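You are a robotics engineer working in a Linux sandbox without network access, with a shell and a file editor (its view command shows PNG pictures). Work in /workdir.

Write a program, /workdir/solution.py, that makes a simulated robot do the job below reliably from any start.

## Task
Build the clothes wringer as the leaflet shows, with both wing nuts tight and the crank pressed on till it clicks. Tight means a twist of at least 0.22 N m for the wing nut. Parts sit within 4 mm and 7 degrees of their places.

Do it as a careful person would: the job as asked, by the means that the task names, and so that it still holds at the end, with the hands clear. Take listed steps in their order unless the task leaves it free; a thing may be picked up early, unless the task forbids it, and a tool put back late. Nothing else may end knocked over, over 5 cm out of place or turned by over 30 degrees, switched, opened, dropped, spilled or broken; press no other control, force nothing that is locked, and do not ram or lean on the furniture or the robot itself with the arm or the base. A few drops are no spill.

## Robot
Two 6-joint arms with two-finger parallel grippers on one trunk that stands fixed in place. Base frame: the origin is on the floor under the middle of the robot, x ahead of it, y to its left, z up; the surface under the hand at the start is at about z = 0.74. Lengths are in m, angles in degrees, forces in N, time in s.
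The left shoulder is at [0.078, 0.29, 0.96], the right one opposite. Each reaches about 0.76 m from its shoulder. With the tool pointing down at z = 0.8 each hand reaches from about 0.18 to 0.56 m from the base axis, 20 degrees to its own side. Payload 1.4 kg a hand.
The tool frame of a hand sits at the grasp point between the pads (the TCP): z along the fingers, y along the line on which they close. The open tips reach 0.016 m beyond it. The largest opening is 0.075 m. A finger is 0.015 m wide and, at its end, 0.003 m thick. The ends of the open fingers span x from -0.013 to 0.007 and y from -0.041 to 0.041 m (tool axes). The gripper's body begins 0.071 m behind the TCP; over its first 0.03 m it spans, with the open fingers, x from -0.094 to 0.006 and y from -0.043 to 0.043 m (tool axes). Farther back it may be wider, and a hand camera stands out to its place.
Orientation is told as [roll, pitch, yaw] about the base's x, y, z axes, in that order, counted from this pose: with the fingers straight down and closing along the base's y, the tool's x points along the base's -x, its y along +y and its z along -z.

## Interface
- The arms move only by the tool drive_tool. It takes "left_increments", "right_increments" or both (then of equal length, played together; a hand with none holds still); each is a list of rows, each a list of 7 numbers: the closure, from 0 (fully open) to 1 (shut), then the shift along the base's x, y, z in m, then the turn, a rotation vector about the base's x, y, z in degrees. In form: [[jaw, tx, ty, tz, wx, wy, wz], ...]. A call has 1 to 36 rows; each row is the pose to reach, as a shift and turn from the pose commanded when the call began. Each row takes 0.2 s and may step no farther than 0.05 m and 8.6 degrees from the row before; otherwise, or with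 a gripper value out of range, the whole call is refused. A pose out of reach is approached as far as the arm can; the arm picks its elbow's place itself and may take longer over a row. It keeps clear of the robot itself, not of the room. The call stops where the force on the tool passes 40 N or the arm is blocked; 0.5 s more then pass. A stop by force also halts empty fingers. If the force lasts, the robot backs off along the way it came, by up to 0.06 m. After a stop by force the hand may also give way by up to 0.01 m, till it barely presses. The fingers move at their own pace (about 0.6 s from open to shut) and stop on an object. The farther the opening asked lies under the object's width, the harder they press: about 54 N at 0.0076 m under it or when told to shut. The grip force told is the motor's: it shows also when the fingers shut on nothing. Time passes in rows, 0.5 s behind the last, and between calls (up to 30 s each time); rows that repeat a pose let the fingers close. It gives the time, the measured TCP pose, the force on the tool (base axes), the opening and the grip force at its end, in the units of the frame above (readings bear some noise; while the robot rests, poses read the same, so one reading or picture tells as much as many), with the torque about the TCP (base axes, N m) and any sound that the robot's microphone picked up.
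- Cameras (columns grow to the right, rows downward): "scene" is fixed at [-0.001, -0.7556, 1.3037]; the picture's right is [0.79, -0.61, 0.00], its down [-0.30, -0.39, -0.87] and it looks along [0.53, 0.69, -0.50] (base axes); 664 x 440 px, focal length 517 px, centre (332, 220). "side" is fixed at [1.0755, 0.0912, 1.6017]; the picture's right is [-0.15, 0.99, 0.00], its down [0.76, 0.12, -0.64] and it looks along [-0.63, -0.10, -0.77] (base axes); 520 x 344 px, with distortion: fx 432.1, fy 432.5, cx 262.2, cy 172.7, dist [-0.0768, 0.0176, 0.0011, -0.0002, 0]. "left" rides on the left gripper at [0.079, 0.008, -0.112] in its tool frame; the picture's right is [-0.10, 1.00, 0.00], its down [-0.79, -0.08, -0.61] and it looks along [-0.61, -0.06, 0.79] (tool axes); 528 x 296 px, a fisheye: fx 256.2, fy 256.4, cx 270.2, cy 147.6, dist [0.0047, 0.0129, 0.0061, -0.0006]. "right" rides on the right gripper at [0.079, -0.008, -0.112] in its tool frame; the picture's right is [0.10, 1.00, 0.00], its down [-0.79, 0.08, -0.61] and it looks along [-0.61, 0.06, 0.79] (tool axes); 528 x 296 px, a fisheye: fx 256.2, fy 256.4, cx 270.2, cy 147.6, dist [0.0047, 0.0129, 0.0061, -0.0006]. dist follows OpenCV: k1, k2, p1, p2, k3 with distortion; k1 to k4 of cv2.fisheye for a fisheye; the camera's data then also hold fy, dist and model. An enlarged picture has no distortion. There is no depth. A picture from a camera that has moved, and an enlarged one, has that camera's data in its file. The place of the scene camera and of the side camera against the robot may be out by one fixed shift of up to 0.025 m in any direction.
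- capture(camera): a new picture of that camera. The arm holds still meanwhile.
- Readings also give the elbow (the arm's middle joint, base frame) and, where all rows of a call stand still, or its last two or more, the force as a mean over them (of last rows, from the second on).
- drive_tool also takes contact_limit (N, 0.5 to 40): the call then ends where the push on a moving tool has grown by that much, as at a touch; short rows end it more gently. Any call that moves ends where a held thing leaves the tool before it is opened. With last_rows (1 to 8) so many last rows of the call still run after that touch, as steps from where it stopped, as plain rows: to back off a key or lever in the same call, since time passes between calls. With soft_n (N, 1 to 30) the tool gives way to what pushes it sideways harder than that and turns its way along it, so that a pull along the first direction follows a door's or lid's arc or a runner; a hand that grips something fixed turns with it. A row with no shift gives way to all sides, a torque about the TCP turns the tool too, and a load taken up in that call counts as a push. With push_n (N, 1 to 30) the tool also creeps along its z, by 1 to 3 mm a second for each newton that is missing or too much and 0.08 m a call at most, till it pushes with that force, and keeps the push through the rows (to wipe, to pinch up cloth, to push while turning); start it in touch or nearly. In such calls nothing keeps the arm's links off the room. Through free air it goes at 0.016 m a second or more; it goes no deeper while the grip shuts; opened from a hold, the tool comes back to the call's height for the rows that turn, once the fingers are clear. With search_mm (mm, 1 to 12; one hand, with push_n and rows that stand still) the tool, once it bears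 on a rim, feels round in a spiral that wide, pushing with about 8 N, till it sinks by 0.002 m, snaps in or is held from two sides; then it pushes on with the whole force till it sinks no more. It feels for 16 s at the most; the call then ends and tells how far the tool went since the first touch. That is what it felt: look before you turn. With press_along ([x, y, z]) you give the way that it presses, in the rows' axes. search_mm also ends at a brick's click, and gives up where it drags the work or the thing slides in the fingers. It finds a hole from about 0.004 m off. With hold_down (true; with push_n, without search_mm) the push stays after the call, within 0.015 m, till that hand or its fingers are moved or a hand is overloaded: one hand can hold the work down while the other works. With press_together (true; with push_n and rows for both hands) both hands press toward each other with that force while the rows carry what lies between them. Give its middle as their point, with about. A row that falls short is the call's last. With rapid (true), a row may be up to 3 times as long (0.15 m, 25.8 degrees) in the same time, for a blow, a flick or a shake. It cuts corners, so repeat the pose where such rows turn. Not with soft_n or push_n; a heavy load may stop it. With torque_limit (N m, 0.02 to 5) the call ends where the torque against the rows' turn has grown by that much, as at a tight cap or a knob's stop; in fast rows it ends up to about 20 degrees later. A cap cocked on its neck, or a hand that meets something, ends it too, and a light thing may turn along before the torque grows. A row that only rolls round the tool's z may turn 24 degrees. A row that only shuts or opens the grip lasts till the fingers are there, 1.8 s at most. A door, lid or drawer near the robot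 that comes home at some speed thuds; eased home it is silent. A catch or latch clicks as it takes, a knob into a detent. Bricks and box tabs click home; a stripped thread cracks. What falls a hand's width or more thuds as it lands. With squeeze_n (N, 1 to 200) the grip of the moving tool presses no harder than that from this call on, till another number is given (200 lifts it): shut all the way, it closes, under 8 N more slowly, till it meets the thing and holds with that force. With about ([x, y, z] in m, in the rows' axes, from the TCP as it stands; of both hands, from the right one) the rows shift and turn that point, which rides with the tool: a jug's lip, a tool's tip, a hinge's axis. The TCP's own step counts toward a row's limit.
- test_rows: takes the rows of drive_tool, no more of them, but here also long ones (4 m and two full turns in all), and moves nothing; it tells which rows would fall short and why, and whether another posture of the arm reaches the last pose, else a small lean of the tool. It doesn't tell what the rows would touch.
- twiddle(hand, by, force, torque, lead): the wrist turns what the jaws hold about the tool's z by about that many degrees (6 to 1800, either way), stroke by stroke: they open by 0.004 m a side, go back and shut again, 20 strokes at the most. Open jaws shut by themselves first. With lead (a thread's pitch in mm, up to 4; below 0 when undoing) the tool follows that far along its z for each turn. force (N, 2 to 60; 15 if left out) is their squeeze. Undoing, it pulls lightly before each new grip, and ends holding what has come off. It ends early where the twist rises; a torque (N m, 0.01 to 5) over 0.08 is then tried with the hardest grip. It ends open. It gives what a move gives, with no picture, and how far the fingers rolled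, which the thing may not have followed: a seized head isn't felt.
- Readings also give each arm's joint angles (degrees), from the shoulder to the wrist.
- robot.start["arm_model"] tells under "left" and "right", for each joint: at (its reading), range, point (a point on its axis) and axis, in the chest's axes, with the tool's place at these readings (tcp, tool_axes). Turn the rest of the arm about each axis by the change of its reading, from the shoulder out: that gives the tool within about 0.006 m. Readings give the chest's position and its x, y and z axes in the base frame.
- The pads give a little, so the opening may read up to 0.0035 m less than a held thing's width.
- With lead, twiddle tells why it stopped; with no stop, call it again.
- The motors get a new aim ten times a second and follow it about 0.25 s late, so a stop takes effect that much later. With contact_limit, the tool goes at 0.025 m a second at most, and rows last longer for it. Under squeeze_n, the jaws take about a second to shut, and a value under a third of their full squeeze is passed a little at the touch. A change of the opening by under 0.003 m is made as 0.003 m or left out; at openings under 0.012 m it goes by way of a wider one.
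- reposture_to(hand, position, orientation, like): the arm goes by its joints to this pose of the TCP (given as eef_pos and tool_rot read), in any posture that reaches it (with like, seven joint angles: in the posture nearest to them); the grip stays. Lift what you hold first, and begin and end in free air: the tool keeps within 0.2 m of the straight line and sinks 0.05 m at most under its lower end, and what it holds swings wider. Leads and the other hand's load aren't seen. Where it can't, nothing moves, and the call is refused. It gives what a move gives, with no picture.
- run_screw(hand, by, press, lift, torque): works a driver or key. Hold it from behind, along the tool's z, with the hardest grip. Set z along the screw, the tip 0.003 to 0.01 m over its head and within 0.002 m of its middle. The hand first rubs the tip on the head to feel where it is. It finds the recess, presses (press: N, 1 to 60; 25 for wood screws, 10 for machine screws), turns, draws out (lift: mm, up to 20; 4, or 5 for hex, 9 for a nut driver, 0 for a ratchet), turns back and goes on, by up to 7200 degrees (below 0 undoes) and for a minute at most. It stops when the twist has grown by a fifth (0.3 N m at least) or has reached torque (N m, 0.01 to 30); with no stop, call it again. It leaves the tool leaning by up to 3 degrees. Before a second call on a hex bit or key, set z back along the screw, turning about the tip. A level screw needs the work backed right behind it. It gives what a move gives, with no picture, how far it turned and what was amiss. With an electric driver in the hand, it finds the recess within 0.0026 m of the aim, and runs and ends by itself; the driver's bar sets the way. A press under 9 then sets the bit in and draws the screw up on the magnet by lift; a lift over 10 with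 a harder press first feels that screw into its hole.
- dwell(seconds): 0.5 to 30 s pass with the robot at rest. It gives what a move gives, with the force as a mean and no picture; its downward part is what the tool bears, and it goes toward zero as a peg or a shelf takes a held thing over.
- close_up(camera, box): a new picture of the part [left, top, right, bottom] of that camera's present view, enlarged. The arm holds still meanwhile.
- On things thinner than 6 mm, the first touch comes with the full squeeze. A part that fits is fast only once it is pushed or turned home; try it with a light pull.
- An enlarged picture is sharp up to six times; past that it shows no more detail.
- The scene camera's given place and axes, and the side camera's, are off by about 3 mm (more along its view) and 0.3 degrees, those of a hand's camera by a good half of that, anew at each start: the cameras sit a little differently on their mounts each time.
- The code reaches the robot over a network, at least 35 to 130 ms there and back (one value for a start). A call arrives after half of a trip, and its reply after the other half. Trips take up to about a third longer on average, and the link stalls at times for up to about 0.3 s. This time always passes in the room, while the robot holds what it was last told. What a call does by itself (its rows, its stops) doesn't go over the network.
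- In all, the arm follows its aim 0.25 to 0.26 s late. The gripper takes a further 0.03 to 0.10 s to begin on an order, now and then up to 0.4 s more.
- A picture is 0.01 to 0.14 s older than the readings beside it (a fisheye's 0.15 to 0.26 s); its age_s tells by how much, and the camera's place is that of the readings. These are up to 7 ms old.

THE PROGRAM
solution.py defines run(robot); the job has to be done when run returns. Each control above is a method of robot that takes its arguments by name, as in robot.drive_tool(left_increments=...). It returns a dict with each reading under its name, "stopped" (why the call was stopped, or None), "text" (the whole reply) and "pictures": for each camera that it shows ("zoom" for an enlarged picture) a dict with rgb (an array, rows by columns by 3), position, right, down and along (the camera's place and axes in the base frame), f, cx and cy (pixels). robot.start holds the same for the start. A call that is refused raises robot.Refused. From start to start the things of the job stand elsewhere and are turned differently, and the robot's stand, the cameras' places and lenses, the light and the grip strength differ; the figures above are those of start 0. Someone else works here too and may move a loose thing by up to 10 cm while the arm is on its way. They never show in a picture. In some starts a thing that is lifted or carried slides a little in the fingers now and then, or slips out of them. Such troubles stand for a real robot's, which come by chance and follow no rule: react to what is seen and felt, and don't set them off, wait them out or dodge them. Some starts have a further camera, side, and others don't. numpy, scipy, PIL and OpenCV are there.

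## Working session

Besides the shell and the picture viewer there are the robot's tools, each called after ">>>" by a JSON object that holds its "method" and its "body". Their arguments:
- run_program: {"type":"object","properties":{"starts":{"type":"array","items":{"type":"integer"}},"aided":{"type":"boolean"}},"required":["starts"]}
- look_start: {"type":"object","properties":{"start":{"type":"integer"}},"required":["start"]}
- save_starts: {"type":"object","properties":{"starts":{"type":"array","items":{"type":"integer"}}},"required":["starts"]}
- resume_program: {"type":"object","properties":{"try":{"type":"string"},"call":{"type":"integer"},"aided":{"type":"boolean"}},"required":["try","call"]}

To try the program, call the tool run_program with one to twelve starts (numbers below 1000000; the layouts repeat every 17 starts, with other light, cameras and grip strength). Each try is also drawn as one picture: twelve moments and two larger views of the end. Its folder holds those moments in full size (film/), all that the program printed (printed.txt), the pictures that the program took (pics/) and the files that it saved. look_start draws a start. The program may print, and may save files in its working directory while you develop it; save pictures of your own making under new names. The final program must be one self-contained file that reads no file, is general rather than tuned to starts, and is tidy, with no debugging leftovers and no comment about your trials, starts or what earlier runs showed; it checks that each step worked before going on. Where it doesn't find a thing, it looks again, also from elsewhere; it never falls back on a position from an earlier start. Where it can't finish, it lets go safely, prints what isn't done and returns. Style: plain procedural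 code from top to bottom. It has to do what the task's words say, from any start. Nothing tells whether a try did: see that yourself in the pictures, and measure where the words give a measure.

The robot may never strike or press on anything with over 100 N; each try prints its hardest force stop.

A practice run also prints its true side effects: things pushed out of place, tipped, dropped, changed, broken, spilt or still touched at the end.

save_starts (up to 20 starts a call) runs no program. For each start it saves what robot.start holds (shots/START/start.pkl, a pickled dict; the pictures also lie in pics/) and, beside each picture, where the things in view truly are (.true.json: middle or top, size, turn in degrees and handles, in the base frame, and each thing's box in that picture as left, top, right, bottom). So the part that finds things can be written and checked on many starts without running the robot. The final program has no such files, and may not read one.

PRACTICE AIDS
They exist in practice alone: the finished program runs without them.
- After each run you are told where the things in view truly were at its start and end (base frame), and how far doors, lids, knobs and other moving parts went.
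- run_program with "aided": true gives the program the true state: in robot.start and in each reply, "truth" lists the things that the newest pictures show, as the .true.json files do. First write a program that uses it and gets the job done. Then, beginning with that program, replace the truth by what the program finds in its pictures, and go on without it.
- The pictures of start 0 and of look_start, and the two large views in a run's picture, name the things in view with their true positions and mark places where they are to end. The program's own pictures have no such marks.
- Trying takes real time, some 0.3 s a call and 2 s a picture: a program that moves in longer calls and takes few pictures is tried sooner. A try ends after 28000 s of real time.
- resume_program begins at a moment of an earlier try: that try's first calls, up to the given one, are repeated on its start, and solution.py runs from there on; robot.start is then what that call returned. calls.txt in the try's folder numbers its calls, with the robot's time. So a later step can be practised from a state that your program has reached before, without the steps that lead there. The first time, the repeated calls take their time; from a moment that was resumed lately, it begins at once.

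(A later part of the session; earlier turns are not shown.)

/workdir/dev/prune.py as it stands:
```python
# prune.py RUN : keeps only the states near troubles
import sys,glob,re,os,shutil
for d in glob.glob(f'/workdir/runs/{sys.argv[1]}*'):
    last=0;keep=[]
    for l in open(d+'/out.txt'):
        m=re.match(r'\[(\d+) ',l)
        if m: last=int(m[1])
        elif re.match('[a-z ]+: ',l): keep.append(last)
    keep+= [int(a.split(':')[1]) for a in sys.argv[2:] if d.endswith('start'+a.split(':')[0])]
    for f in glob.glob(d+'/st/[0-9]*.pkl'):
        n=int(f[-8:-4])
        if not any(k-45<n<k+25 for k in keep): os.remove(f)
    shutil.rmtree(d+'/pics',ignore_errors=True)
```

>>> {"method": "run_program", "body": {"starts": [99,100,103,106,108,110,112,113,114,115,118,122]}}

```text
start 99: the program ran to its end; ended at 2006 s after 1039 calls; force stops 0; side effects: none; picture: runs/056_start99/film.png
truly, at the start (base frame, m): wringer frame middle [0.455, 0.11, 0.843], turned -90.0 degrees; drip pan middle [0.455, -0.127, 0.759], turned 0.0 degrees; bottom bearing middle [0.335, 0.124, 0.758], turned -33.0 degrees; tall bearing middle [0.323, 0.256, 0.77], turned -90.0 degrees; pinned bearing middle [0.323, 0.198, 0.764], turned -90.0 degrees; coil spring middle [0.22, 0.187, 0.755], turned -111.0 degrees; feed board middle [0.395, 0.485, 0.761], turned 0.0 degrees; bottom bearing middle [0.257, 0.147, 0.758], turned -178.0 degrees; tall bearing middle [0.323, -0.036, 0.77], turned -90.0 degrees; pinned bearing middle [0.331, 0.048, 0.764], turned 117.0 degrees; coil spring middle [0.247, 0.098, 0.763], turned 131.0 degrees; feed board middle [0.395, -0.318, 0.761], turned 0.0 degrees; grey roller middle [0.393, 0.326, 0.77], turned -90.0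 degrees; cream roller middle [0.395, 0.406, 0.77], turned -90.0 degrees; red bridge middle [0.395, -0.235, 0.762], turned 0.0 degrees; wing nut middle [0.274, 0.256, 0.756], turned 110.0 degrees
truly, at the end (base frame, m): wringer frame middle [0.455, 0.11, 0.843], turned -90.0 degrees; drip pan middle [0.455, 0.111, 0.764], turned -90.0 degrees; bottom bearing middle [0.455, -0.015, 0.82], turned -90.0 degrees; tall bearing middle [0.455, -0.015, 0.853], turned -90.0 degrees; pinned bearing middle [0.455, -0.014, 0.891], turned -90.0 degrees; coil spring middle [0.456, -0.014, 0.909], turned 103.0 degrees; feed board middle [0.511, 0.109, 0.843], turned -90.0 degrees; bottom bearing middle [0.455, 0.236, 0.82], turned -90.0 degrees; tall bearing middle [0.454, 0.236, 0.853], turned -90.0 degrees; pinned bearing middle [0.455, 0.235, 0.891], turned 90.0 degrees; coil spring middle [0.455, 0.235, 0.909], turned -140.0 degrees; feed board middle [0.399, 0.111, 0.843], turned 90.0 degrees; grey roller middle [0.455, 0.099, 0.83], turned 0.0 degrees; cream roller middle [0.454, 0.11, 0.875], turned -180.0 degrees; red bridge middle [0.456, 0.109, 0.931], turned 90.0 degrees; wing nut middle [0.475, -0.015, 0.947], turned 47.0 degrees

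start 100: the program ran to its end; ended at 2408 s after 1258 calls; force stops 0; side effects: none; picture: runs/056_start100/film.png
truly, at the start (base frame, m): wringer frame middle [0.505, -0.09, 0.843], turned -90.0 degrees; drip pan middle [0.505, -0.327, 0.759], turned 0.0 degrees; bottom bearing middle [0.373, -0.06, 0.758], turned -90.0 degrees; tall bearing middle [0.352, 0.061, 0.77], turned -173.0 degrees; pinned bearing middle [0.373, -0.002, 0.764], turned -90.0 degrees; coil spring middle [0.253, -0.024, 0.748], turned 88.0 degrees; feed board middle [0.445, 0.285, 0.761], turned 0.0 degrees; bottom bearing middle [0.342, -0.115, 0.758], turned -178.0 degrees; tall bearing middle [0.373, -0.236, 0.77], turned -90.0 degrees; pinned bearing middle [0.342, -0.179, 0.764], turned 14.0 degrees; coil spring middle [0.263, -0.116, 0.755], turned 68.0 degrees; feed board middle [0.445, -0.518, 0.761], turned 0.0 degrees; grey roller middle [0.443, 0.126, 0.77], turned -90.0 degrees; cream roller middle [0.445, 0.206, 0.77], turned -90.0 degrees; red bridge middle [0.445, -0.435, 0.762], turned 0.0 degrees; wing nut middle [0.304, 0.02, 0.758], turned -90.0 degrees
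truly, at the end (base frame, m): wringer frame middle [0.505, -0.09, 0.843], turned -90.0 degrees; drip pan middle [0.504, -0.09, 0.764], turned -90.0 degrees; bottom bearing middle [0.505, 0.036, 0.82], turned -90.0 degrees; tall bearing middle [0.505, 0.036, 0.853], turned 90.0 degrees; pinned bearing middle [0.505, 0.035, 0.891], turned -90.0 degrees; coil spring middle [0.505, -0.215, 0.909], turned 66.0 degrees; feed board middle [0.449, -0.091, 0.843], turned -90.0 degrees; bottom bearing middle [0.505, -0.215, 0.82], turned 90.0 degrees; tall bearing middle [0.505, -0.215, 0.853], turned -90.0 degrees; pinned bearing middle [0.505, -0.215, 0.891], turned -90.0 degrees; coil spring middle [0.506, 0.035, 0.909], turned -157.0 degrees; feed board middle [0.56, -0.089, 0.843], turned 90.0 degrees; grey roller middle [0.506, -0.101, 0.83], turned 0.0 degrees; cream roller middle [0.506, -0.091, 0.875], turned 180.0 degrees; red bridge middle [0.505, -0.09, 0.931], turned 90.0 degrees; wing nut middle [0.484, 0.035, 0.947], turned -116.0 degrees

start 103: the program ran to its end; ended at 2215 s after 1201 calls; force stops 0; side effects: none; picture: runs/056_start103/film.png
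truly, at the start (base frame, m): wringer frame middle [0.555, -0.04, 0.843], turned -90.0 degrees; drip pan middle [0.557, -0.278, 0.759], turned 0.0 degrees; bottom bearing middle [0.393, 0.053, 0.758], turned 102.0 degrees; tall bearing middle [0.423, 0.106, 0.77], turned -90.0 degrees; pinned bearing middle [0.314, -0.076, 0.76], turned 96.0 degrees; coil spring middle [0.307, -0.026, 0.748], turned -90.0 degrees; feed board middle [0.495, 0.335, 0.761], turned 0.0 degrees; bottom bearing middle [0.444, -0.073, 0.758], turned -48.0 degrees; tall bearing middle [0.446, -0.184, 0.77], turned -27.0 degrees; pinned bearing middle [0.423, -0.128, 0.764], turned -90.0 degrees; coil spring middle [0.378, -0.003, 0.763], turned 145.0 degrees; feed board middle [0.497, -0.469, 0.761], turned 0.0 degrees; grey roller middle [0.493, 0.176, 0.77], turned -90.0 degrees; cream roller middle [0.495, 0.256, 0.77], turned -90.0 degrees; red bridge middle [0.497, -0.386, 0.762], turned 0.0 degrees; wing nut middle [0.323, 0.066, 0.748], turned 46.0 degrees
truly, at the end (base frame, m): wringer frame middle [0.555, -0.04, 0.843], turned -90.0 degrees; drip pan middle [0.555, -0.041, 0.764], turned 90.0 degrees; bottom bearing middle [0.555, 0.086, 0.82], turned 90.0 degrees; tall bearing middle [0.555, 0.086, 0.853], turned -90.0 degrees; pinned bearing middle [0.555, -0.165, 0.891], turned 90.0 degrees; coil spring middle [0.555, -0.164, 0.909], turned -66.0 degrees; feed board middle [0.611, -0.039, 0.843], turned -90.0 degrees; bottom bearing middle [0.556, -0.165, 0.82], turned -90.0 degrees; tall bearing middle [0.556, -0.165, 0.853], turned -90.0 degrees; pinned bearing middle [0.555, 0.085, 0.891], turned -90.0 degrees; coil spring middle [0.554, 0.085, 0.909], turned -170.0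 degrees; feed board middle [0.499, -0.04, 0.843], turned 90.0 degrees; grey roller middle [0.556, -0.051, 0.83], turned 0.0 degrees; cream roller middle [0.556, -0.041, 0.875], turned -180.0 degrees; red bridge middle [0.555, -0.039, 0.931], turned 90.0 degrees; wing nut middle [0.576, -0.165, 0.947], turned 37.0 degrees

start 106: the program ran to its end; ended at 2140 s after 1127 calls; force stops 0; side effects: none; picture: runs/056_start106/film.png
truly, at the start (base frame, m): wringer frame middle [0.555, -0.09, 0.843], turned -90.0 degrees; drip pan middle [0.555, -0.327, 0.759], turned 0.0 degrees; bottom bearing middle [0.323, -0.128, 0.756], turned -107.0 degrees; tall bearing middle [0.423, 0.056, 0.77], turned -90.0 degrees; pinned bearing middle [0.423, -0.002, 0.764], turned -90.0 degrees; coil spring middle [0.444, -0.052, 0.763], turned -12.0 degrees; feed board middle [0.495, 0.285, 0.761], turned 0.0 degrees; bottom bearing middle [0.371, -0.05, 0.758], turned 75.0 degrees; tall bearing middle [0.423, -0.236, 0.77], turned -90.0 degrees; pinned bearing middle [0.423, -0.178, 0.764], turned -90.0 degrees; coil spring middle [0.315, -0.054, 0.755], turned 22.0 degrees; feed board middle [0.495, -0.518, 0.761], turned 0.0 degrees; grey roller middle [0.493, 0.126, 0.77], turned -90.0 degrees; cream roller middle [0.495, 0.206, 0.77], turned -90.0 degrees; red bridge middle [0.495, -0.435, 0.762], turned 0.0 degrees; wing nut middle [0.354, 0.02, 0.758], turned -90.0 degrees
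truly, at the end (base frame, m): wringer frame middle [0.555, -0.09, 0.843], turned -90.0 degrees; drip pan middle [0.555, -0.089, 0.764], turned 91.0 degrees; bottom bearing middle [0.555, -0.215, 0.82], turned -90.0 degrees; tall bearing middle [0.555, 0.035, 0.853], turned -90.0 degrees; pinned bearing middle [0.555, 0.035, 0.891], turned -91.0 degrees; coil spring middle [0.555, -0.215, 0.909], turned -24.0 degrees; feed board middle [0.499, -0.091, 0.843], turned -90.0 degrees; bottom bearing middle [0.555, 0.035, 0.82], turned 90.0 degrees; tall bearing middle [0.555, -0.215, 0.853], turned -90.0 degrees; pinned bearing middle [0.555, -0.215, 0.891], turned -90.0 degrees; coil spring middle [0.556, 0.035, 0.909], turned 123.0 degrees; feed board middle [0.611, -0.089, 0.843], turned 90.0 degrees; grey roller middle [0.555, -0.101, 0.83], turned 0.0 degrees; cream roller middle [0.556, -0.09, 0.875], turned 180.0 degrees; red bridge middle [0.555, -0.089, 0.931], turned 90.0 degrees; wing nut middle [0.534, 0.035, 0.947], turned -11.0 degrees

start 108: the program ran to its end; ended at 3007 s after 951 calls; force stops 0; side effects: none; picture: runs/056_start108/film.png
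truly, at the start (base frame, m): wringer frame middle [0.505, -0.09, 0.843], turned -90.0 degrees; drip pan middle [0.505, -0.327, 0.759], turned 0.0 degrees; bottom bearing middle [0.359, -0.071, 0.758], turned -71.0 degrees; tall bearing middle [0.373, 0.056, 0.77], turned -90.0 degrees; pinned bearing middle [0.348, -0.005, 0.764], turned 3.0 degrees; coil spring middle [0.261, -0.085, 0.755], turned -125.0 degrees; feed board middle [0.445, 0.285, 0.761], turned 0.0 degrees; bottom bearing middle [0.313, -0.152, 0.758], turned 106.0 degrees; tall bearing middle [0.373, -0.236, 0.77], turned -90.0 degrees; pinned bearing middle [0.373, -0.178, 0.764], turned -90.0 degrees; coil spring middle [0.417, -0.041, 0.755], turned 35.0 degrees; feed board middle [0.445, -0.518, 0.761], turned 0.0 degrees; grey roller middle [0.443, 0.126, 0.77], turned -90.0 degrees; cream roller middle [0.445, 0.206, 0.77], turned -90.0 degrees; red bridge middle [0.445, -0.435, 0.762], turned 0.0 degrees; wing nut middle [0.28, 0.05, 0.756], turned -123.0 degrees
truly, at the end (base frame, m): wringer frame middle [0.505, -0.09, 0.843], turned -90.0 degrees; drip pan middle [0.505, -0.091, 0.764], turned 90.0 degrees; bottom bearing middle [0.505, 0.035, 0.82], turned -90.0 degrees; tall bearing middle [0.505, 0.035, 0.853], turned -90.0 degrees; pinned bearing middle [0.506, 0.035, 0.891], turned 90.0 degrees; coil spring middle [0.506, 0.036, 0.909], turned -50.0 degrees; feed board middle [0.445, 0.285, 0.761], turned 0.0 degrees; bottom bearing middle [0.505, -0.215, 0.82], turned 90.0 degrees; tall bearing middle [0.506, -0.215, 0.853], turned -90.0 degrees; pinned bearing middle [0.506, -0.215, 0.891], turned -90.0 degrees; coil spring middle [0.417, -0.041, 0.755], turned 35.0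 degrees; feed board middle [0.445, -0.518, 0.761], turned 0.0 degrees; grey roller middle [0.506, -0.103, 0.83], turned 0.0 degrees; cream roller middle [0.506, -0.09, 0.875], turned -180.0 degrees; red bridge middle [0.445, -0.435, 0.762], turned 0.0 degrees; wing nut middle [0.281, 0.052, 0.755], turned -123.0 degrees

start 110: the program ran to its end; ended at 2228 s after 1104 calls; force stops 0; side effects: none; picture: runs/056_start110/film.png
truly, at the start (base frame, m): wringer frame middle [0.555, 0.11, 0.843], turned -90.0 degrees; drip pan middle [0.558, -0.135, 0.759], turned -1.0 degrees; bottom bearing middle [0.423, 0.14, 0.758], turned -90.0 degrees; tall bearing middle [0.39, 0.249, 0.77], turned 96.0 degrees; pinned bearing middle [0.423, 0.198, 0.764], turned -90.0 degrees; coil spring middle [0.338, 0.054, 0.763], turned -120.0 degrees; feed board middle [0.495, 0.485, 0.761], turned 0.0 degrees; bottom bearing middle [0.423, 0.08, 0.758], turned -90.0 degrees; tall bearing middle [0.423, -0.036, 0.77], turned -90.0 degrees; pinned bearing middle [0.316, 0.155, 0.761], turned 111.0 degrees; coil spring middle [0.301, 0.092, 0.748], turned -87.0 degrees; feed board middle [0.493, -0.324, 0.761], turned -1.0 degrees; grey roller middle [0.493, 0.326, 0.77], turned -90.0 degrees; cream roller middle [0.495, 0.406, 0.77], turned -90.0 degrees; red bridge middle [0.495, -0.241, 0.762], turned -1.0 degrees; wing nut middle [0.323, 0.221, 0.748], turned 174.0 degrees
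truly, at the end (base frame, m): wringer frame middle [0.555, 0.11, 0.843], turned -90.0 degrees; drip pan middle [0.554, 0.11, 0.764], turned 90.0 degrees; bottom bearing middle [0.555, -0.015, 0.82], turned -90.0 degrees; tall bearing middle [0.556, -0.015, 0.853], turned 90.0 degrees; pinned bearing middle [0.555, 0.236, 0.891], turned -90.0 degrees; coil spring middle [0.556, 0.236, 0.909], turned -47.0 degrees; feed board middle [0.494, 0.45, 0.771], turned 3.0 degrees; bottom bearing middle [0.555, 0.235, 0.82], turned -90.0 degrees; tall bearing middle [0.555, 0.235, 0.853], turned -90.0 degrees; pinned bearing middle [0.556, -0.014, 0.891], turned -90.0 degrees; coil spring middle [0.555, -0.015, 0.909], turned -67.0 degrees; feed board middle [0.493, -0.324, 0.761], turned -1.0 degrees; grey roller middle [0.555, 0.098, 0.83], turned 0.0 degrees; cream roller middle [0.555, 0.111, 0.875], turned -180.0 degrees; red bridge middle [0.555, 0.11, 0.931], turned 90.0 degrees; wing nut middle [0.575, -0.015, 0.947], turned 133.0 degrees

start 112: the program ran to its end; ended at 2193 s after 1167 calls; force stops 0; side effects: none; picture: runs/056_start112/film.png
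truly, at the start (base frame, m): wringer frame middle [0.505, 0.06, 0.843], turned -90.0 degrees; drip pan middle [0.505, -0.177, 0.759], turned 0.0 degrees; bottom bearing middle [0.38, 0.09, 0.758], turned -92.0 degrees; tall bearing middle [0.359, 0.203, 0.77], turned 135.0 degrees; pinned bearing middle [0.314, 0.025, 0.764], turned -118.0 degrees; coil spring middle [0.29, -0.023, 0.763], turned -60.0 degrees; feed board middle [0.445, 0.435, 0.761], turned 0.0 degrees; bottom bearing middle [0.283, 0.124, 0.757], turned -80.0 degrees; tall bearing middle [0.374, -0.086, 0.77], turned -92.0 degrees; pinned bearing middle [0.376, -0.028, 0.764], turned -92.0 degrees; coil spring middle [0.403, 0.007, 0.763], turned -94.0 degrees; feed board middle [0.445, -0.368, 0.761], turned 0.0 degrees; grey roller middle [0.443, 0.276, 0.77], turned -90.0 degrees; cream roller middle [0.445, 0.356, 0.77], turned -90.0 degrees; red bridge middle [0.445, -0.285, 0.762], turned 0.0 degrees; wing nut middle [0.314, 0.172, 0.758], turned -92.0 degrees
truly, at the end (base frame, m): wringer frame middle [0.505, 0.06, 0.843], turned -90.0 degrees; drip pan middle [0.504, 0.059, 0.764], turned 90.0 degrees; bottom bearing middle [0.505, 0.186, 0.82], turned -90.0 degrees; tall bearing middle [0.506, -0.065, 0.853], turned 90.0 degrees; pinned bearing middle [0.506, -0.065, 0.891], turned -90.0 degrees; coil spring middle [0.506, 0.185, 0.909], turned 7.0 degrees; feed board middle [0.562, 0.059, 0.843], turned -90.0 degrees; bottom bearing middle [0.505, -0.064, 0.82], turned 90.0 degrees; tall bearing middle [0.505, 0.186, 0.853], turned -90.0 degrees; pinned bearing middle [0.505, 0.185, 0.891], turned -90.0 degrees; coil spring middle [0.506, -0.064, 0.909], turned -112.0 degrees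; feed board middle [0.45, 0.061, 0.843], turned 90.0 degrees; grey roller middle [0.505, 0.049, 0.83], turned 0.0 degrees; cream roller middle [0.506, 0.059, 0.875], turned -180.0 degrees; red bridge middle [0.504, 0.06, 0.931], turned 90.0 degrees; wing nut middle [0.485, 0.185, 0.947], turned 7.0 degrees

start 113: the program ran to its end; ended at 2388 s after 1199 calls; force stops 0; side effects: none; picture: runs/056_start113/film.png
truly, at the start (base frame, m): wringer frame middle [0.555, -0.09, 0.843], turned -90.0 degrees; drip pan middle [0.555, -0.327, 0.759], turned 0.0 degrees; bottom bearing middle [0.315, -0.143, 0.754], turned -34.0 degrees; tall bearing middle [0.445, 0.021, 0.77], turned -176.0 degrees; pinned bearing middle [0.387, -0.042, 0.764], turned 132.0 degrees; coil spring middle [0.369, -0.117, 0.763], turned -2.0 degrees; feed board middle [0.495, 0.285, 0.761], turned 0.0 degrees; bottom bearing middle [0.446, -0.064, 0.758], turned 180.0 degrees; tall bearing middle [0.423, -0.236, 0.77], turned -90.0 degrees; pinned bearing middle [0.423, -0.178, 0.764], turned -90.0 degrees; coil spring middle [0.311, -0.04, 0.755], turned 75.0 degrees; feed board middle [0.495, -0.518, 0.761], turned 0.0 degrees; grey roller middle [0.493, 0.126, 0.77], turned -90.0 degrees; cream roller middle [0.495, 0.206, 0.77], turned -90.0 degrees; red bridge middle [0.495, -0.435, 0.762], turned 0.0 degrees; wing nut middle [0.354, 0.02, 0.758], turned -90.0 degrees
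truly, at the end (base frame, m): wringer frame middle [0.555, -0.09, 0.843], turned -90.0 degrees; drip pan middle [0.556, -0.09, 0.764], turned 90.0 degrees; bottom bearing middle [0.555, 0.036, 0.82], turned 90.0 degrees; tall bearing middle [0.555, 0.036, 0.853], turned 90.0 degrees; pinned bearing middle [0.554, -0.215, 0.891], turned 90.0 degrees; coil spring middle [0.555, -0.215, 0.909], turned 5.0 degrees; feed board middle [0.61, -0.091, 0.843], turned -90.0 degrees; bottom bearing middle [0.555, -0.215, 0.82], turned 90.0 degrees; tall bearing middle [0.555, -0.215, 0.853], turned -90.0 degrees; pinned bearing middle [0.555, 0.036, 0.891], turned -90.0 degrees; coil spring middle [0.555, 0.036, 0.909], turned -175.0 degrees; feed board middle [0.499, -0.089, 0.843], turned 90.0 degrees; grey roller middle [0.555, -0.101, 0.83], turned 0.0 degrees; cream roller middle [0.556, -0.09, 0.875], turned 180.0 degrees; red bridge middle [0.554, -0.09, 0.931], turned 90.0 degrees; wing nut middle [0.534, 0.035, 0.947], turned -11.0 degrees

start 114: the program ran to its end; ended at 2191 s after 1150 calls; force stops 0; side effects: none; picture: runs/056_start114/film.png
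truly, at the start (base frame, m): wringer frame middle [0.505, -0.04, 0.843], turned -90.0 degrees; drip pan middle [0.505, -0.277, 0.759], turned 0.0 degrees; bottom bearing middle [0.394, -0.035, 0.758], turned 18.0 degrees; tall bearing middle [0.392, 0.1, 0.77], turned -10.0 degrees; pinned bearing middle [0.373, 0.048, 0.764], turned -90.0 degrees; coil spring middle [0.264, 0.049, 0.755], turned 128.0 degrees; feed board middle [0.445, 0.335, 0.761], turned 0.0 degrees; bottom bearing middle [0.308, -0.035, 0.758], turned -87.0 degrees; tall bearing middle [0.373, -0.186, 0.77], turned -90.0 degrees; pinned bearing middle [0.373, -0.128, 0.764], turned -90.0 degrees; coil spring middle [0.317, -0.096, 0.763], turned -33.0 degrees; feed board middle [0.445, -0.468, 0.761], turned 0.0 degrees; grey roller middle [0.443, 0.176, 0.77], turned -90.0 degrees; cream roller middle [0.445, 0.256, 0.77], turned -90.0 degrees; red bridge middle [0.445, -0.385, 0.762], turned 0.0 degrees; wing nut middle [0.328, 0.091, 0.756], turned -67.0 degrees
truly, at the end (base frame, m): wringer frame middle [0.505, -0.04, 0.843], turned -90.0 degrees; drip pan middle [0.504, -0.04, 0.764], turned 90.0 degrees; bottom bearing middle [0.505, 0.085, 0.82], turned 90.0 degrees; tall bearing middle [0.505, -0.165, 0.853], turned -90.0 degrees; pinned bearing middle [0.506, 0.085, 0.891], turned -90.0 degrees; coil spring middle [0.506, 0.086, 0.909], turned -132.0 degrees; feed board middle [0.448, -0.039, 0.843], turned -90.0 degrees; bottom bearing middle [0.505, -0.165, 0.82], turned -90.0 degrees; tall bearing middle [0.505, 0.085, 0.853], turned -90.0 degrees; pinned bearing middle [0.505, -0.165, 0.891], turned -90.0 degrees; coil spring middle [0.506, -0.165, 0.909], turned -141.0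 degrees; feed board middle [0.561, -0.039, 0.843], turned 90.0 degrees; grey roller middle [0.505, -0.051, 0.83], turned 0.0 degrees; cream roller middle [0.505, -0.039, 0.875], turned -180.0 degrees; red bridge middle [0.505, -0.039, 0.931], turned 90.0 degrees; wing nut middle [0.525, -0.165, 0.947], turned -148.0 degrees

start 115: the program ran to its end; ended at 2065 s after 1077 calls; force stops 0; side effects: none; picture: runs/056_start115/film.png
truly, at the start (base frame, m): wringer frame middle [0.505, -0.04, 0.843], turned -90.0 degrees; drip pan middle [0.505, -0.277, 0.759], turned 0.0 degrees; bottom bearing middle [0.263, 0.042, 0.754], turned -122.0 degrees; tall bearing middle [0.373, 0.106, 0.77], turned -90.0 degrees; pinned bearing middle [0.368, -0.024, 0.764], turned 178.0 degrees; coil spring middle [0.325, -0.008, 0.763], turned 46.0 degrees; feed board middle [0.445, 0.335, 0.761], turned 0.0 degrees; bottom bearing middle [0.373, -0.07, 0.758], turned -90.0 degrees; tall bearing middle [0.297, -0.135, 0.77], turned 123.0 degrees; pinned bearing middle [0.373, -0.128, 0.764], turned -90.0 degrees; coil spring middle [0.314, 0.037, 0.763], turned 51.0 degrees; feed board middle [0.445, -0.468, 0.761], turned 0.0 degrees; grey roller middle [0.443, 0.176, 0.77], turned -90.0 degrees; cream roller middle [0.445, 0.256, 0.77], turned -90.0 degrees; red bridge middle [0.445, -0.385, 0.762], turned 0.0 degrees; wing nut middle [0.315, 0.09, 0.755], turned 54.0 degrees
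truly, at the end (base frame, m): wringer frame middle [0.505, -0.04, 0.843], turned -90.0 degrees; drip pan middle [0.506, -0.041, 0.764], turned 90.0 degrees; bottom bearing middle [0.505, -0.164, 0.82], turned 90.0 degrees; tall bearing middle [0.505, 0.086, 0.853], turned -90.0 degrees; pinned bearing middle [0.504, -0.165, 0.891], turned 90.0 degrees; coil spring middle [0.504, -0.165, 0.909], turned 3.0 degrees; feed board middle [0.448, -0.04, 0.843], turned -90.0 degrees; bottom bearing middle [0.505, 0.086, 0.82], turned -90.0 degrees; tall bearing middle [0.505, -0.165, 0.853], turned 90.0 degrees; pinned bearing middle [0.505, 0.085, 0.891], turned -90.0 degrees; coil spring middle [0.505, 0.085, 0.909], turned 142.0 degrees; feed board middle [0.562, -0.039, 0.843], turned 90.0 degrees; grey roller middle [0.505, -0.051, 0.83], turned 0.0 degrees; cream roller middle [0.505, -0.04, 0.875], turned 179.0 degrees; red bridge middle [0.504, -0.039, 0.931], turned 90.0 degrees; wing nut middle [0.484, 0.085, 0.947], turned 173.0 degrees

start 118: the program ran to its end; ended at 2184 s after 1113 calls; force stops 0; side effects: none; picture: runs/056_start118/film.png
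truly, at the start (base frame, m): wringer frame middle [0.555, 0.11, 0.843], turned -90.0 degrees; drip pan middle [0.556, -0.128, 0.759], turned -1.0 degrees; bottom bearing middle [0.315, 0.121, 0.75], turned -5.0 degrees; tall bearing middle [0.423, 0.256, 0.77], turned -90.0 degrees; pinned bearing middle [0.423, 0.198, 0.764], turned -90.0 degrees; coil spring middle [0.436, 0.162, 0.763], turned 179.0 degrees; feed board middle [0.495, 0.485, 0.761], turned 0.0 degrees; bottom bearing middle [0.423, 0.08, 0.758], turned -90.0 degrees; tall bearing middle [0.351, -0.004, 0.77], turned -109.0 degrees; pinned bearing middle [0.423, 0.022, 0.764], turned -90.0 degrees; coil spring middle [0.317, 0.159, 0.755], turned 97.0 degrees; feed board middle [0.491, -0.318, 0.761], turned -1.0 degrees; grey roller middle [0.493, 0.326, 0.77], turned -90.0 degrees; cream roller middle [0.495, 0.406, 0.77], turned -90.0 degrees; red bridge middle [0.493, -0.235, 0.762], turned -1.0 degrees; wing nut middle [0.354, 0.22, 0.758], turned -90.0 degrees
truly, at the end (base frame, m): wringer frame middle [0.555, 0.11, 0.843], turned -90.0 degrees; drip pan middle [0.556, 0.11, 0.764], turned 90.0 degrees; bottom bearing middle [0.555, -0.015, 0.82], turned -90.0 degrees; tall bearing middle [0.555, -0.015, 0.853], turned -90.0 degrees; pinned bearing middle [0.555, 0.235, 0.891], turned -90.0 degrees; coil spring middle [0.555, 0.236, 0.909], turned -159.0 degrees; feed board middle [0.61, 0.109, 0.843], turned -90.0 degrees; bottom bearing middle [0.555, 0.236, 0.82], turned -90.0 degrees; tall bearing middle [0.554, 0.236, 0.853], turned -90.0 degrees; pinned bearing middle [0.555, -0.015, 0.891], turned -90.0 degrees; coil spring middle [0.555, -0.015, 0.909], turned 23.0 degrees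; feed board middle [0.499, 0.11, 0.843], turned 90.0 degrees; grey roller middle [0.555, 0.099, 0.83], turned 0.0 degrees; cream roller middle [0.555, 0.111, 0.875], turned -180.0 degrees; red bridge middle [0.554, 0.111, 0.931], turned 90.0 degrees; wing nut middle [0.534, 0.235, 0.947], turned 11.0 degrees

start 122: the program ran to its end; ended at 2271 s after 1186 calls; force stops 0; side effects: none; picture: runs/056_start122/film.png
truly, at the start (base frame, m): wringer frame middle [0.555, 0.01, 0.843], turned -90.0 degrees; drip pan middle [0.555, -0.233, 0.759], turned -1.0 degrees; bottom bearing middle [0.366, -0.072, 0.758], turned 174.0 degrees; tall bearing middle [0.423, 0.156, 0.77], turned -90.0 degrees; pinned bearing middle [0.423, 0.098, 0.764], turned -90.0 degrees; coil spring middle [0.374, 0.013, 0.763], turned -165.0 degrees; feed board middle [0.495, 0.385, 0.761], turned 0.0 degrees; bottom bearing middle [0.423, -0.02, 0.758], turned -90.0 degrees; tall bearing middle [0.423, -0.136, 0.77], turned -90.0 degrees; pinned bearing middle [0.423, -0.078, 0.764], turned -90.0 degrees; coil spring middle [0.352, 0.081, 0.763], turned 43.0 degrees; feed board middle [0.491, -0.423, 0.761], turned -1.0 degrees; grey roller middle [0.493, 0.226, 0.77], turned -90.0 degrees; cream roller middle [0.495, 0.306, 0.77], turned -90.0 degrees; red bridge middle [0.493, -0.34, 0.762], turned -1.0 degrees; wing nut middle [0.333, 0.139, 0.756], turned 125.0 degrees
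truly, at the end (base frame, m): wringer frame middle [0.555, 0.01, 0.843], turned -90.0 degrees; drip pan middle [0.555, 0.009, 0.764], turned 90.0 degrees; bottom bearing middle [0.556, -0.115, 0.82], turned 90.0 degrees; tall bearing middle [0.555, -0.115, 0.853], turned -90.0 degrees; pinned bearing middle [0.555, 0.135, 0.891], turned -90.0 degrees; coil spring middle [0.556, -0.114, 0.909], turned 158.0 degrees; feed board middle [0.612, 0.009, 0.843], turned -90.0 degrees; bottom bearing middle [0.555, 0.135, 0.82], turned -90.0 degrees; tall bearing middle [0.555, 0.135, 0.853], turned -90.0 degrees; pinned bearing middle [0.556, -0.115, 0.891], turned -90.0 degrees; coil spring middle [0.555, 0.135, 0.909], turned 132.0 degrees; feed board middle [0.499, 0.01, 0.843], turned 90.0 degrees; grey roller middle [0.556, -0.001, 0.83], turned 0.0 degrees; cream roller middle [0.554, 0.012, 0.875], turned -180.0 degrees; red bridge middle [0.555, 0.011, 0.931], turned 91.0 degrees; wing nut middle [0.534, 0.135, 0.947], turned 179.0 degrees
```

```bash
cd /workdir; du -sh /workdir; for d in runs/056_*; do echo $d; grep -E "^[a-zA-Z]|END|heard" $d/out.txt | uniq -c | cut -c1-200; done
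```

```text
13G	/workdir
runs/056_start100
      1 drip pan: the drip pan sits amiss
      1 spring: the spring is not where it was
      1 wing nut: the left arm was stopped: stopped in row 4 (left hand): the held thing left the tool; the commanded pose is now the measured one
      1 wing nut: the wing nut has slipped out of the fingers
      1 [1146 2194s] SOUND heard: thud
      1 crank: the left arm was stopped: stopped in row 17 (left hand): the held thing left the tool; the commanded pose is now the measured one
      1 crank: the crank has slipped out of the fingers
      1 [1250 2391s] SOUND heard: snap
      1 The wringer is built.
      1 [1258 2408s] END wall 5594 cpu 810
runs/056_start103
      2 crank: the crank did not click
      1 [1192 2196s] SOUND heard: snap
      1 The wringer is built.
      1 [1201 2215s] END wall 5571 cpu 685
runs/056_start106
      1 spring: the spring is not where it was
      1 [1118 2120s] SOUND heard: snap
      1 The wringer is built.
      1 [1127 2140s] END wall 5311 cpu 683
runs/056_start108
      1 tall bearing: the tall bearing is not where it was
      1 spring: the spring is not where it was
      1 spring: a spring is missing
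      1 spring: the spring is not in its seat
      1 spring: the spring is out of reach where it seems to lie
      2 spring: the spring is not where it was
      1 Traceback (most recent call last):
      1 [951 3007s] END wall 6160 cpu 1657
runs/056_start110
      1 wing nut: the wing nut was missed by the fingers, which shut to 0 mm
      1 wing nut: the wing nut is not where it was
      1 feed board: the left arm was stopped: stopped in row 6 (left hand): the held thing left the tool; the commanded pose is now the measured one
      1 feed board: the feed board has slipped out of the fingers
      1 feed board: a feed board is missing
      1 feed board: the feed board is not in its seat
      1 feed board: a feed board is missing
      1 feed board: the feed board is not in its seat
      1 Giving up: the feed board could not be fitted
      1 Not done: feed board, feed board, crank
      1 [1104 2228s] END wall 5194 cpu 766
runs/056_start112
      1 cream roller: the left arm was stopped: stopped in row 7 (left hand): the held thing left the tool; the commanded pose is now the measured one
      1 cream roller: the cream roller has slipped out of the fingers
      1 wing nut: the right arm was stopped: stopped in row 6 (right hand): the held thing left the tool; the commanded pose is now the measured one
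      1 wing nut: the wing nut has slipped out of the fingers
      1 [1158 2175s] SOUND heard: snap
      1 The wringer is built.
      1 [1167 2193s] END wall 5363 cpu 721
runs/056_start113
      1 drip pan: the right arm was stopped: a pose was out of reach
      1 bridge: the right arm was stopped: stopped in row 6 (right hand): the held thing left the tool; the commanded pose is now the measured one
      1 bridge: the bridge has slipped out of the fingers
      1 feed board: the right arm was stopped: stopped in row 4 (right hand): the held thing left the tool; the commanded pose is now the measured one
      1 feed board: the feed board has slipped out of the fingers
      1 crank: the crank is not where it was
      1 [1190 2367s] SOUND heard: snap
      1 The wringer is built.
      1 [1199 2388s] END wall 5554 cpu 737
runs/056_start114
      1 crank: no clear way for the right arm
      1 [1141 2171s] SOUND heard: snap
      1 The wringer is built.
      1 [1150 2191s] END wall 5307 cpu 756
runs/056_start115
      1 feed board: the left arm was stopped: stopped in row 5 (left hand): the held thing left the tool; the commanded pose is now the measured one
      1 feed board: the feed board has slipped out of the fingers
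      1 crank: no clear way for the right arm
      1 [1068 2046s] SOUND heard: snap
      1 The wringer is built.
      1 [1077 2065s] END wall 5223 cpu 778
runs/056_start118
      1 drip pan: Singular matrix
      1 [1105 2166s] SOUND heard: snap
      1 The wringer is built.
      1 [1113 2184s] END wall 5287 cpu 686
runs/056_start122
      1 [147 287s] SOUND heard: thud
      1 grey roller: the left arm was stopped: stopped in row 6 (left hand): the held thing left the tool; the commanded pose is now the measured one
      1 grey roller: the grey roller has slipped out of the fingers
      1 bridge: something holds the bridge back
      1 [1177 2251s] SOUND heard: snap
      1 The wringer is built.
      1 [1186 2271s] END wall 5524 cpu 711
runs/056_start99
      1 [1031 1990s] SOUND heard: snap
      1 The wringer is built.
      1 [1039 2006s] END wall 4906 cpu 647
```

```bash
cd /workdir; du -sh runs/056_start108/* runs/056_start110/*; mkdir -p keep; for s in 108 110; do mv runs/056_start$s keep/; done; python3 dev/prune.py 056; mv keep/056_start1* runs/; rm -rf runs/056_start108/pics runs/056_start110/pics; rm -rf runs/053_*/st runs/053_*/ov runs/052_*/st runs/052_*/ov; du -sh /workdir; grep -n -E "spring|SEARCH|SURVEY" runs/056_start108/out.txt | cut -c1-200 | head -120
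```

```text
24K	runs/056_start108/calls.txt
3.6M	runs/056_start108/film
1.8M	runs/056_start108/film.png
64K	runs/056_start108/out.txt
22M	runs/056_start108/ov
148M	runs/056_start108/pics
0	runs/056_start108/printed.txt
68K	runs/056_start108/sag.txt
152K	runs/056_start108/solution.py
455M	runs/056_start108/st
28K	runs/056_start110/calls.txt
3.9M	runs/056_start110/film
1.8M	runs/056_start110/film.png
120K	runs/056_start110/out.txt
23M	runs/056_start110/ov
148M	runs/056_start110/pics
0	runs/056_start110/printed.txt
52K	runs/056_start110/sag.txt
152K	runs/056_start110/solution.py
638M	runs/056_start110/st
2.9G	/workdir
13:[38 63s] SEARCH spring
80:[199 780s] survey lacks ['spring']
317:[389 1146s] SEARCH tall bearing
517:[538 1418s] TAKE l spring [-246.8    7.    16.5] w17 tilt27 yaw-74 [ 0.1  0.  31.7]
518:[541 1422s]  fit l spring 0.52 n294 x3 e43 [ 2.1 -7.  -2.7] [-0.3  0.7  0.2]
519:[541 1422s]  fit l spring 0.52 n293 x1 e42 BOLD [ 2.1 -7.5 -3.1] [-0.3  0.4  5. ]
520:[543 1427s]  fit l spring 0.52 n316 x4 e46 [-0.4  2.   0.2] [-0.9 -0.3  0.8]
521:[543 1427s]  fit l spring 0.56 n327 x1 e61 BOLD [-1.1  5.3  3.1] [-2.8 -0.2 -1.7]
522:[545 1432s]  fit l spring 0.52 n313 x3 e45 [-0.6  1.1  1.3] [-0.4 -0.2  0.1]
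523:[545 1432s]  fit l spring 0.53 n315 x1 e51 BOLD [-1.1  3.4  3.1] [-2.2 -0.3 -3.6]
525:[549 1440s]  fit l spring 0.52 n280 x2 e43 [-0.3  1.6  1.7] [-0.8 -0.5 -0.1]
526:[549 1440s]  fit l spring 0.53 n284 x0 e46 BOLD [-0.5  2.3  2.2] [-1.2 -0.5 -0. ]
527:[549 1440s] INSERT l spring [  0. 126. 153.] h2 tilt29 yaw0
528:[551 1446s]  fit l spring 0.46 n224 x3 e19 [-0.4  0.3  1.3] [-0.9  5.9  0. ]
529:[551 1446s]  fit l spring 0.46 n226 x1 e19 BOLD [-0.8  0.3  1.6] [-0.7  6.2  0.2]
531:[552 1446s]  fit l spring 0.49 n186 x0 e21 [-0.3  0.   0.1] [-0.3  0.2  0. ]
532:[552 1446s]  fit l spring 0.48 n174 x0 e18 BOLD [ 3.2  0.1 -2.4] [-0.4  1.  -0. ]
536:[554 1455s]  fit r spring 0.49 n49 x22 e-2 [ 0.3 -0.5  4. ] [ 0.1 -0.1  0. ]
537:[554 1455s]  fit r spring 0.50 n52 x1 e7 BOLD [ 0.  -0.6  3.9] [ 0.2 -5.2  0. ]
540:[555 1455s]  fit r spring 0.55 n163 x3 e28 [-1.2  0.3 -0. ] [-0.5 -1.1 -0.2]
541:[555 1455s]  fit r spring 0.63 n188 x3 e48 BOLD [-2.9 -2.4  0.8] [ 0.2 -6.7 -0.1]
545:[557 1459s]  fit l spring 0.43 n181 x2 e10 [ 1.   0.2 -0.1] [ 0.1 -0.8  0. ]
546:[557 1459s]  fit l spring 0.47 n150 x4 e14 BOLD [10.5  0.3 -5.2] [ 0.   9.2 -0.1]
548:[558 1459s]  fit r spring 0.64 n180 x3 e47 [-1.5 -0.7 -0.3] [ 0.1 -0.   0.2]
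551:[560 1464s]  fit l spring 0.55 n26 x5 e3 [ 0.2 -0.1  0.5] [ 0.  -0.1 -0.1]
552:[560 1464s]  fit l spring 0.58 n20 x10 e1 BOLD [ 4.  -1.9 -2.2] [ 0.  16.2  0. ]
554:[561 1464s]  fit r spring 0.56 n112 x6 e20 [-0.8  0.2 -1. ] [-0.3  0.   0.1]
555:[561 1464s]  fit r spring 0.57 n115 x0 e23 BOLD [-1.6 -0.5 -0.7] [-0.4  0.2  0.1]
558:[565 1470s]  fit l spring 0.51 n48 x1 e6 [0.7 0.4 1.5] [-0.8 -0.  -0. ]
559:[565 1470s]  fit l spring 0.45 n89 x9 e4 BOLD [3.6 0.6 7. ] [  1.2 -25.5  -3. ]
561:[566 1470s]  fit r spring 0.59 n157 x3 e34 [-0.6 -0.8 -0.8] [-0.1  0.4  0. ]
562:[566 1470s]  fit r spring 0.64 n173 x1 e46 BOLD [-4.1 -3.8  0.2] [ 0.6  0.1 -8.4]
566:[566 1470s] == CK spring wall 3656 cpu 783
567:[567 1484s] TAKE l spring [-68.9 -18.2  21.6] w17 tilt40 yaw-0 [ 0.   0.  26.6]
568:[570 1489s]  fit l spring 0.24 n305 x18 e-45 [ 3.4 17.7  0.7] [-0.9 -1.5  2.1]
569:[570 1489s]  fit l spring 0.43 n176 x10 e8 BOLD [  3.6   0.3 -14.5] [ -3.1 -25.9  -9.1]
570:spring: the spring is not where it was
573:[575 1499s] SEARCH spring
639:spring: a spring is missing
645:[753 2246s]  fit r spring 0.26 n206 x5 e-23 [-1.7  1.1 -2.1] [-2.   0.4  0. ]
646:[753 2246s]  fit r spring 0.33 n236 x7 e-13 BOLD [-3.   1.8  1.3] [-18.6 -18.5   1.4]
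652:[756 2253s]  fit r spring 0.20 n215 x6 e-39 [-1.8 -2.2 -3. ] [0.8 0.1 0. ]
653:[756 2253s]  fit r spring 0.27 n293 x7 e-31 BOLD [-2.6 -4.4  9.6] [ 15.8 -14.1   0.6]
659:[761 2268s]  fit l spring 0.28 n81 x23 e-15 [-2.9 -1.2 -6.6] [-2.   1.9 -0. ]
660:[761 2268s]  fit l spring 0.22 n226 x28 e-43 BOLD [ 9.3 27.   2.6] [-2.5 27.9 -1. ]
663:[761 2268s]  fit r spring 0.37 n11 x19 e-6 [-16.7  -3.7  -4.2] [ -7.2 -15.5  -0.2]
664:[761 2268s]  fit r spring 0.49 n15 x21 e-5 [-19.3   3.1  -0.9] [14.8 -5.6  0.4]
665:[761 2268s]  fit l spring 0.38 n51 x22 e-7 [-7.2 -2.4 -7.6] [33.7 -5.3  0.5]
666:[761 2268s]  fit r spring 0.42 n37 x23 e-6 [-17.9  -1.3  -7.2] [  6.1 -13.9   2.1]
667:[761 2268s]  fit r spring 0.39 n63 x26 e-7 [-20.1   1.   -2.5] [15.1 -4.5  1.2]
668:[761 2268s]  fit l spring 0.38 n88 x37 e-12 [ -9.7  -0.3 -14.3] [33.  -5.6 -0.8]
669:[761 2268s]  fit r spring 0.34 n153 x26 e-13 [-18.5  -0.3  -5.8] [-13.8 -13.2  -0.7]
670:[761 2268s]  fit r spring 0.25 n321 x11 e-41 [-4.1 -5.7 -0.5] [ 19.  -13.8  -0.3]
671:[761 2268s]  fit l spring 0.33 n107 x54 e-22 [-10.1   0.3 -22.2] [31.2 -3.5 -0.3]
672:[761 2268s]  fit r spring 0.34 n207 x31 e-17 [-19.6   0.8  -8.4] [-15.9 -11.    0.8]
673:[761 2268s]  fit r spring 0.30 n165 x35 e-23 [21.  -1.9 -5.7] [21.3 -9.9 -0.4]
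674:[761 2268s]  fit l spring 0.17 n260 x14 e-56 [5.9 0.1 9.1] [ 5.  20.9 -5.8]
675:[761 2268s]  fit r spring 0.37 n11 x19 e-6 [-16.7  -3.7  -4.2] [ -7.2 -15.5  -0.2]
676:[761 2268s]  fit r spring 0.49 n15 x21 e-5 [-19.3   3.1  -0.9] [14.8 -5.6  0.4]
677:[761 2268s]  fit l spring 0.38 n51 x22 e-7 [-7.2 -2.4 -7.6] [33.7 -5.3  0.5]
678:[761 2268s]  fit r spring 0.37 n11 x19 e-6 [-16.7  -3.7  -4.2] [ -7.2 -15.5  -0.2]
679:[761 2268s]  fit r spring 0.49 n15 x21 e-5 [-19.3   3.1  -0.9] [14.8 -5.6  0.4]
680:[761 2268s]  fit l spring 0.38 n51 x22 e-7 [-7.2 -2.4 -7.6] [33.7 -5.3  0.5]
681:[761 2268s]  fit l spring 0.22 n242 x21 e-44 BOLD [ 8.4 27.6  2.9] [-4.2 28.1 -6.8]
682:spring: the spring is not in its seat
685:[766 2281s] SEARCH spring
692:spring: the spring is out of reach where it seems to lie
695:[783 2348s] SEARCH spring
705:[808 2454s] TAKE l spring [-69.2   6.8  21.3] w17 tilt37 yaw2 [ 0.   0.  26.6]
706:[811 2460s]  fit l spring 0.27 n310 x19 e-37 [ -5.5 -15.9  -2. ] [ 1.2  3.  -5.2]
707:[811 2460s]  fit l spring 0.39 n261 x8 e2 BOLD [  0.1 -11.3  -8.3] [ -7.7 -19.8  -7.8]
708:spring: the spring is not where it was
711:[816 2469s] SEARCH spring
721:[841 2561s] TAKE r spring [-45.3  -5.   25.4] w17 tilt51 yaw-2 [ 0.   5.1 27.4]
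722:[844 2579s]  fit r spring 0.32 n105 x18 e-11 [ -4.1  -9.3 -11. ] [-4.2 -3.5  6.7]
723:[844 2579s]  fit r spring 0.40 n127 x17 e-2 BOLD [ -4.6 -22.3  -7.5] [  1.8 -28.7  -1.9]
724:spring: the spring is not where it was
727:[849 2589s] SEARCH spring
```

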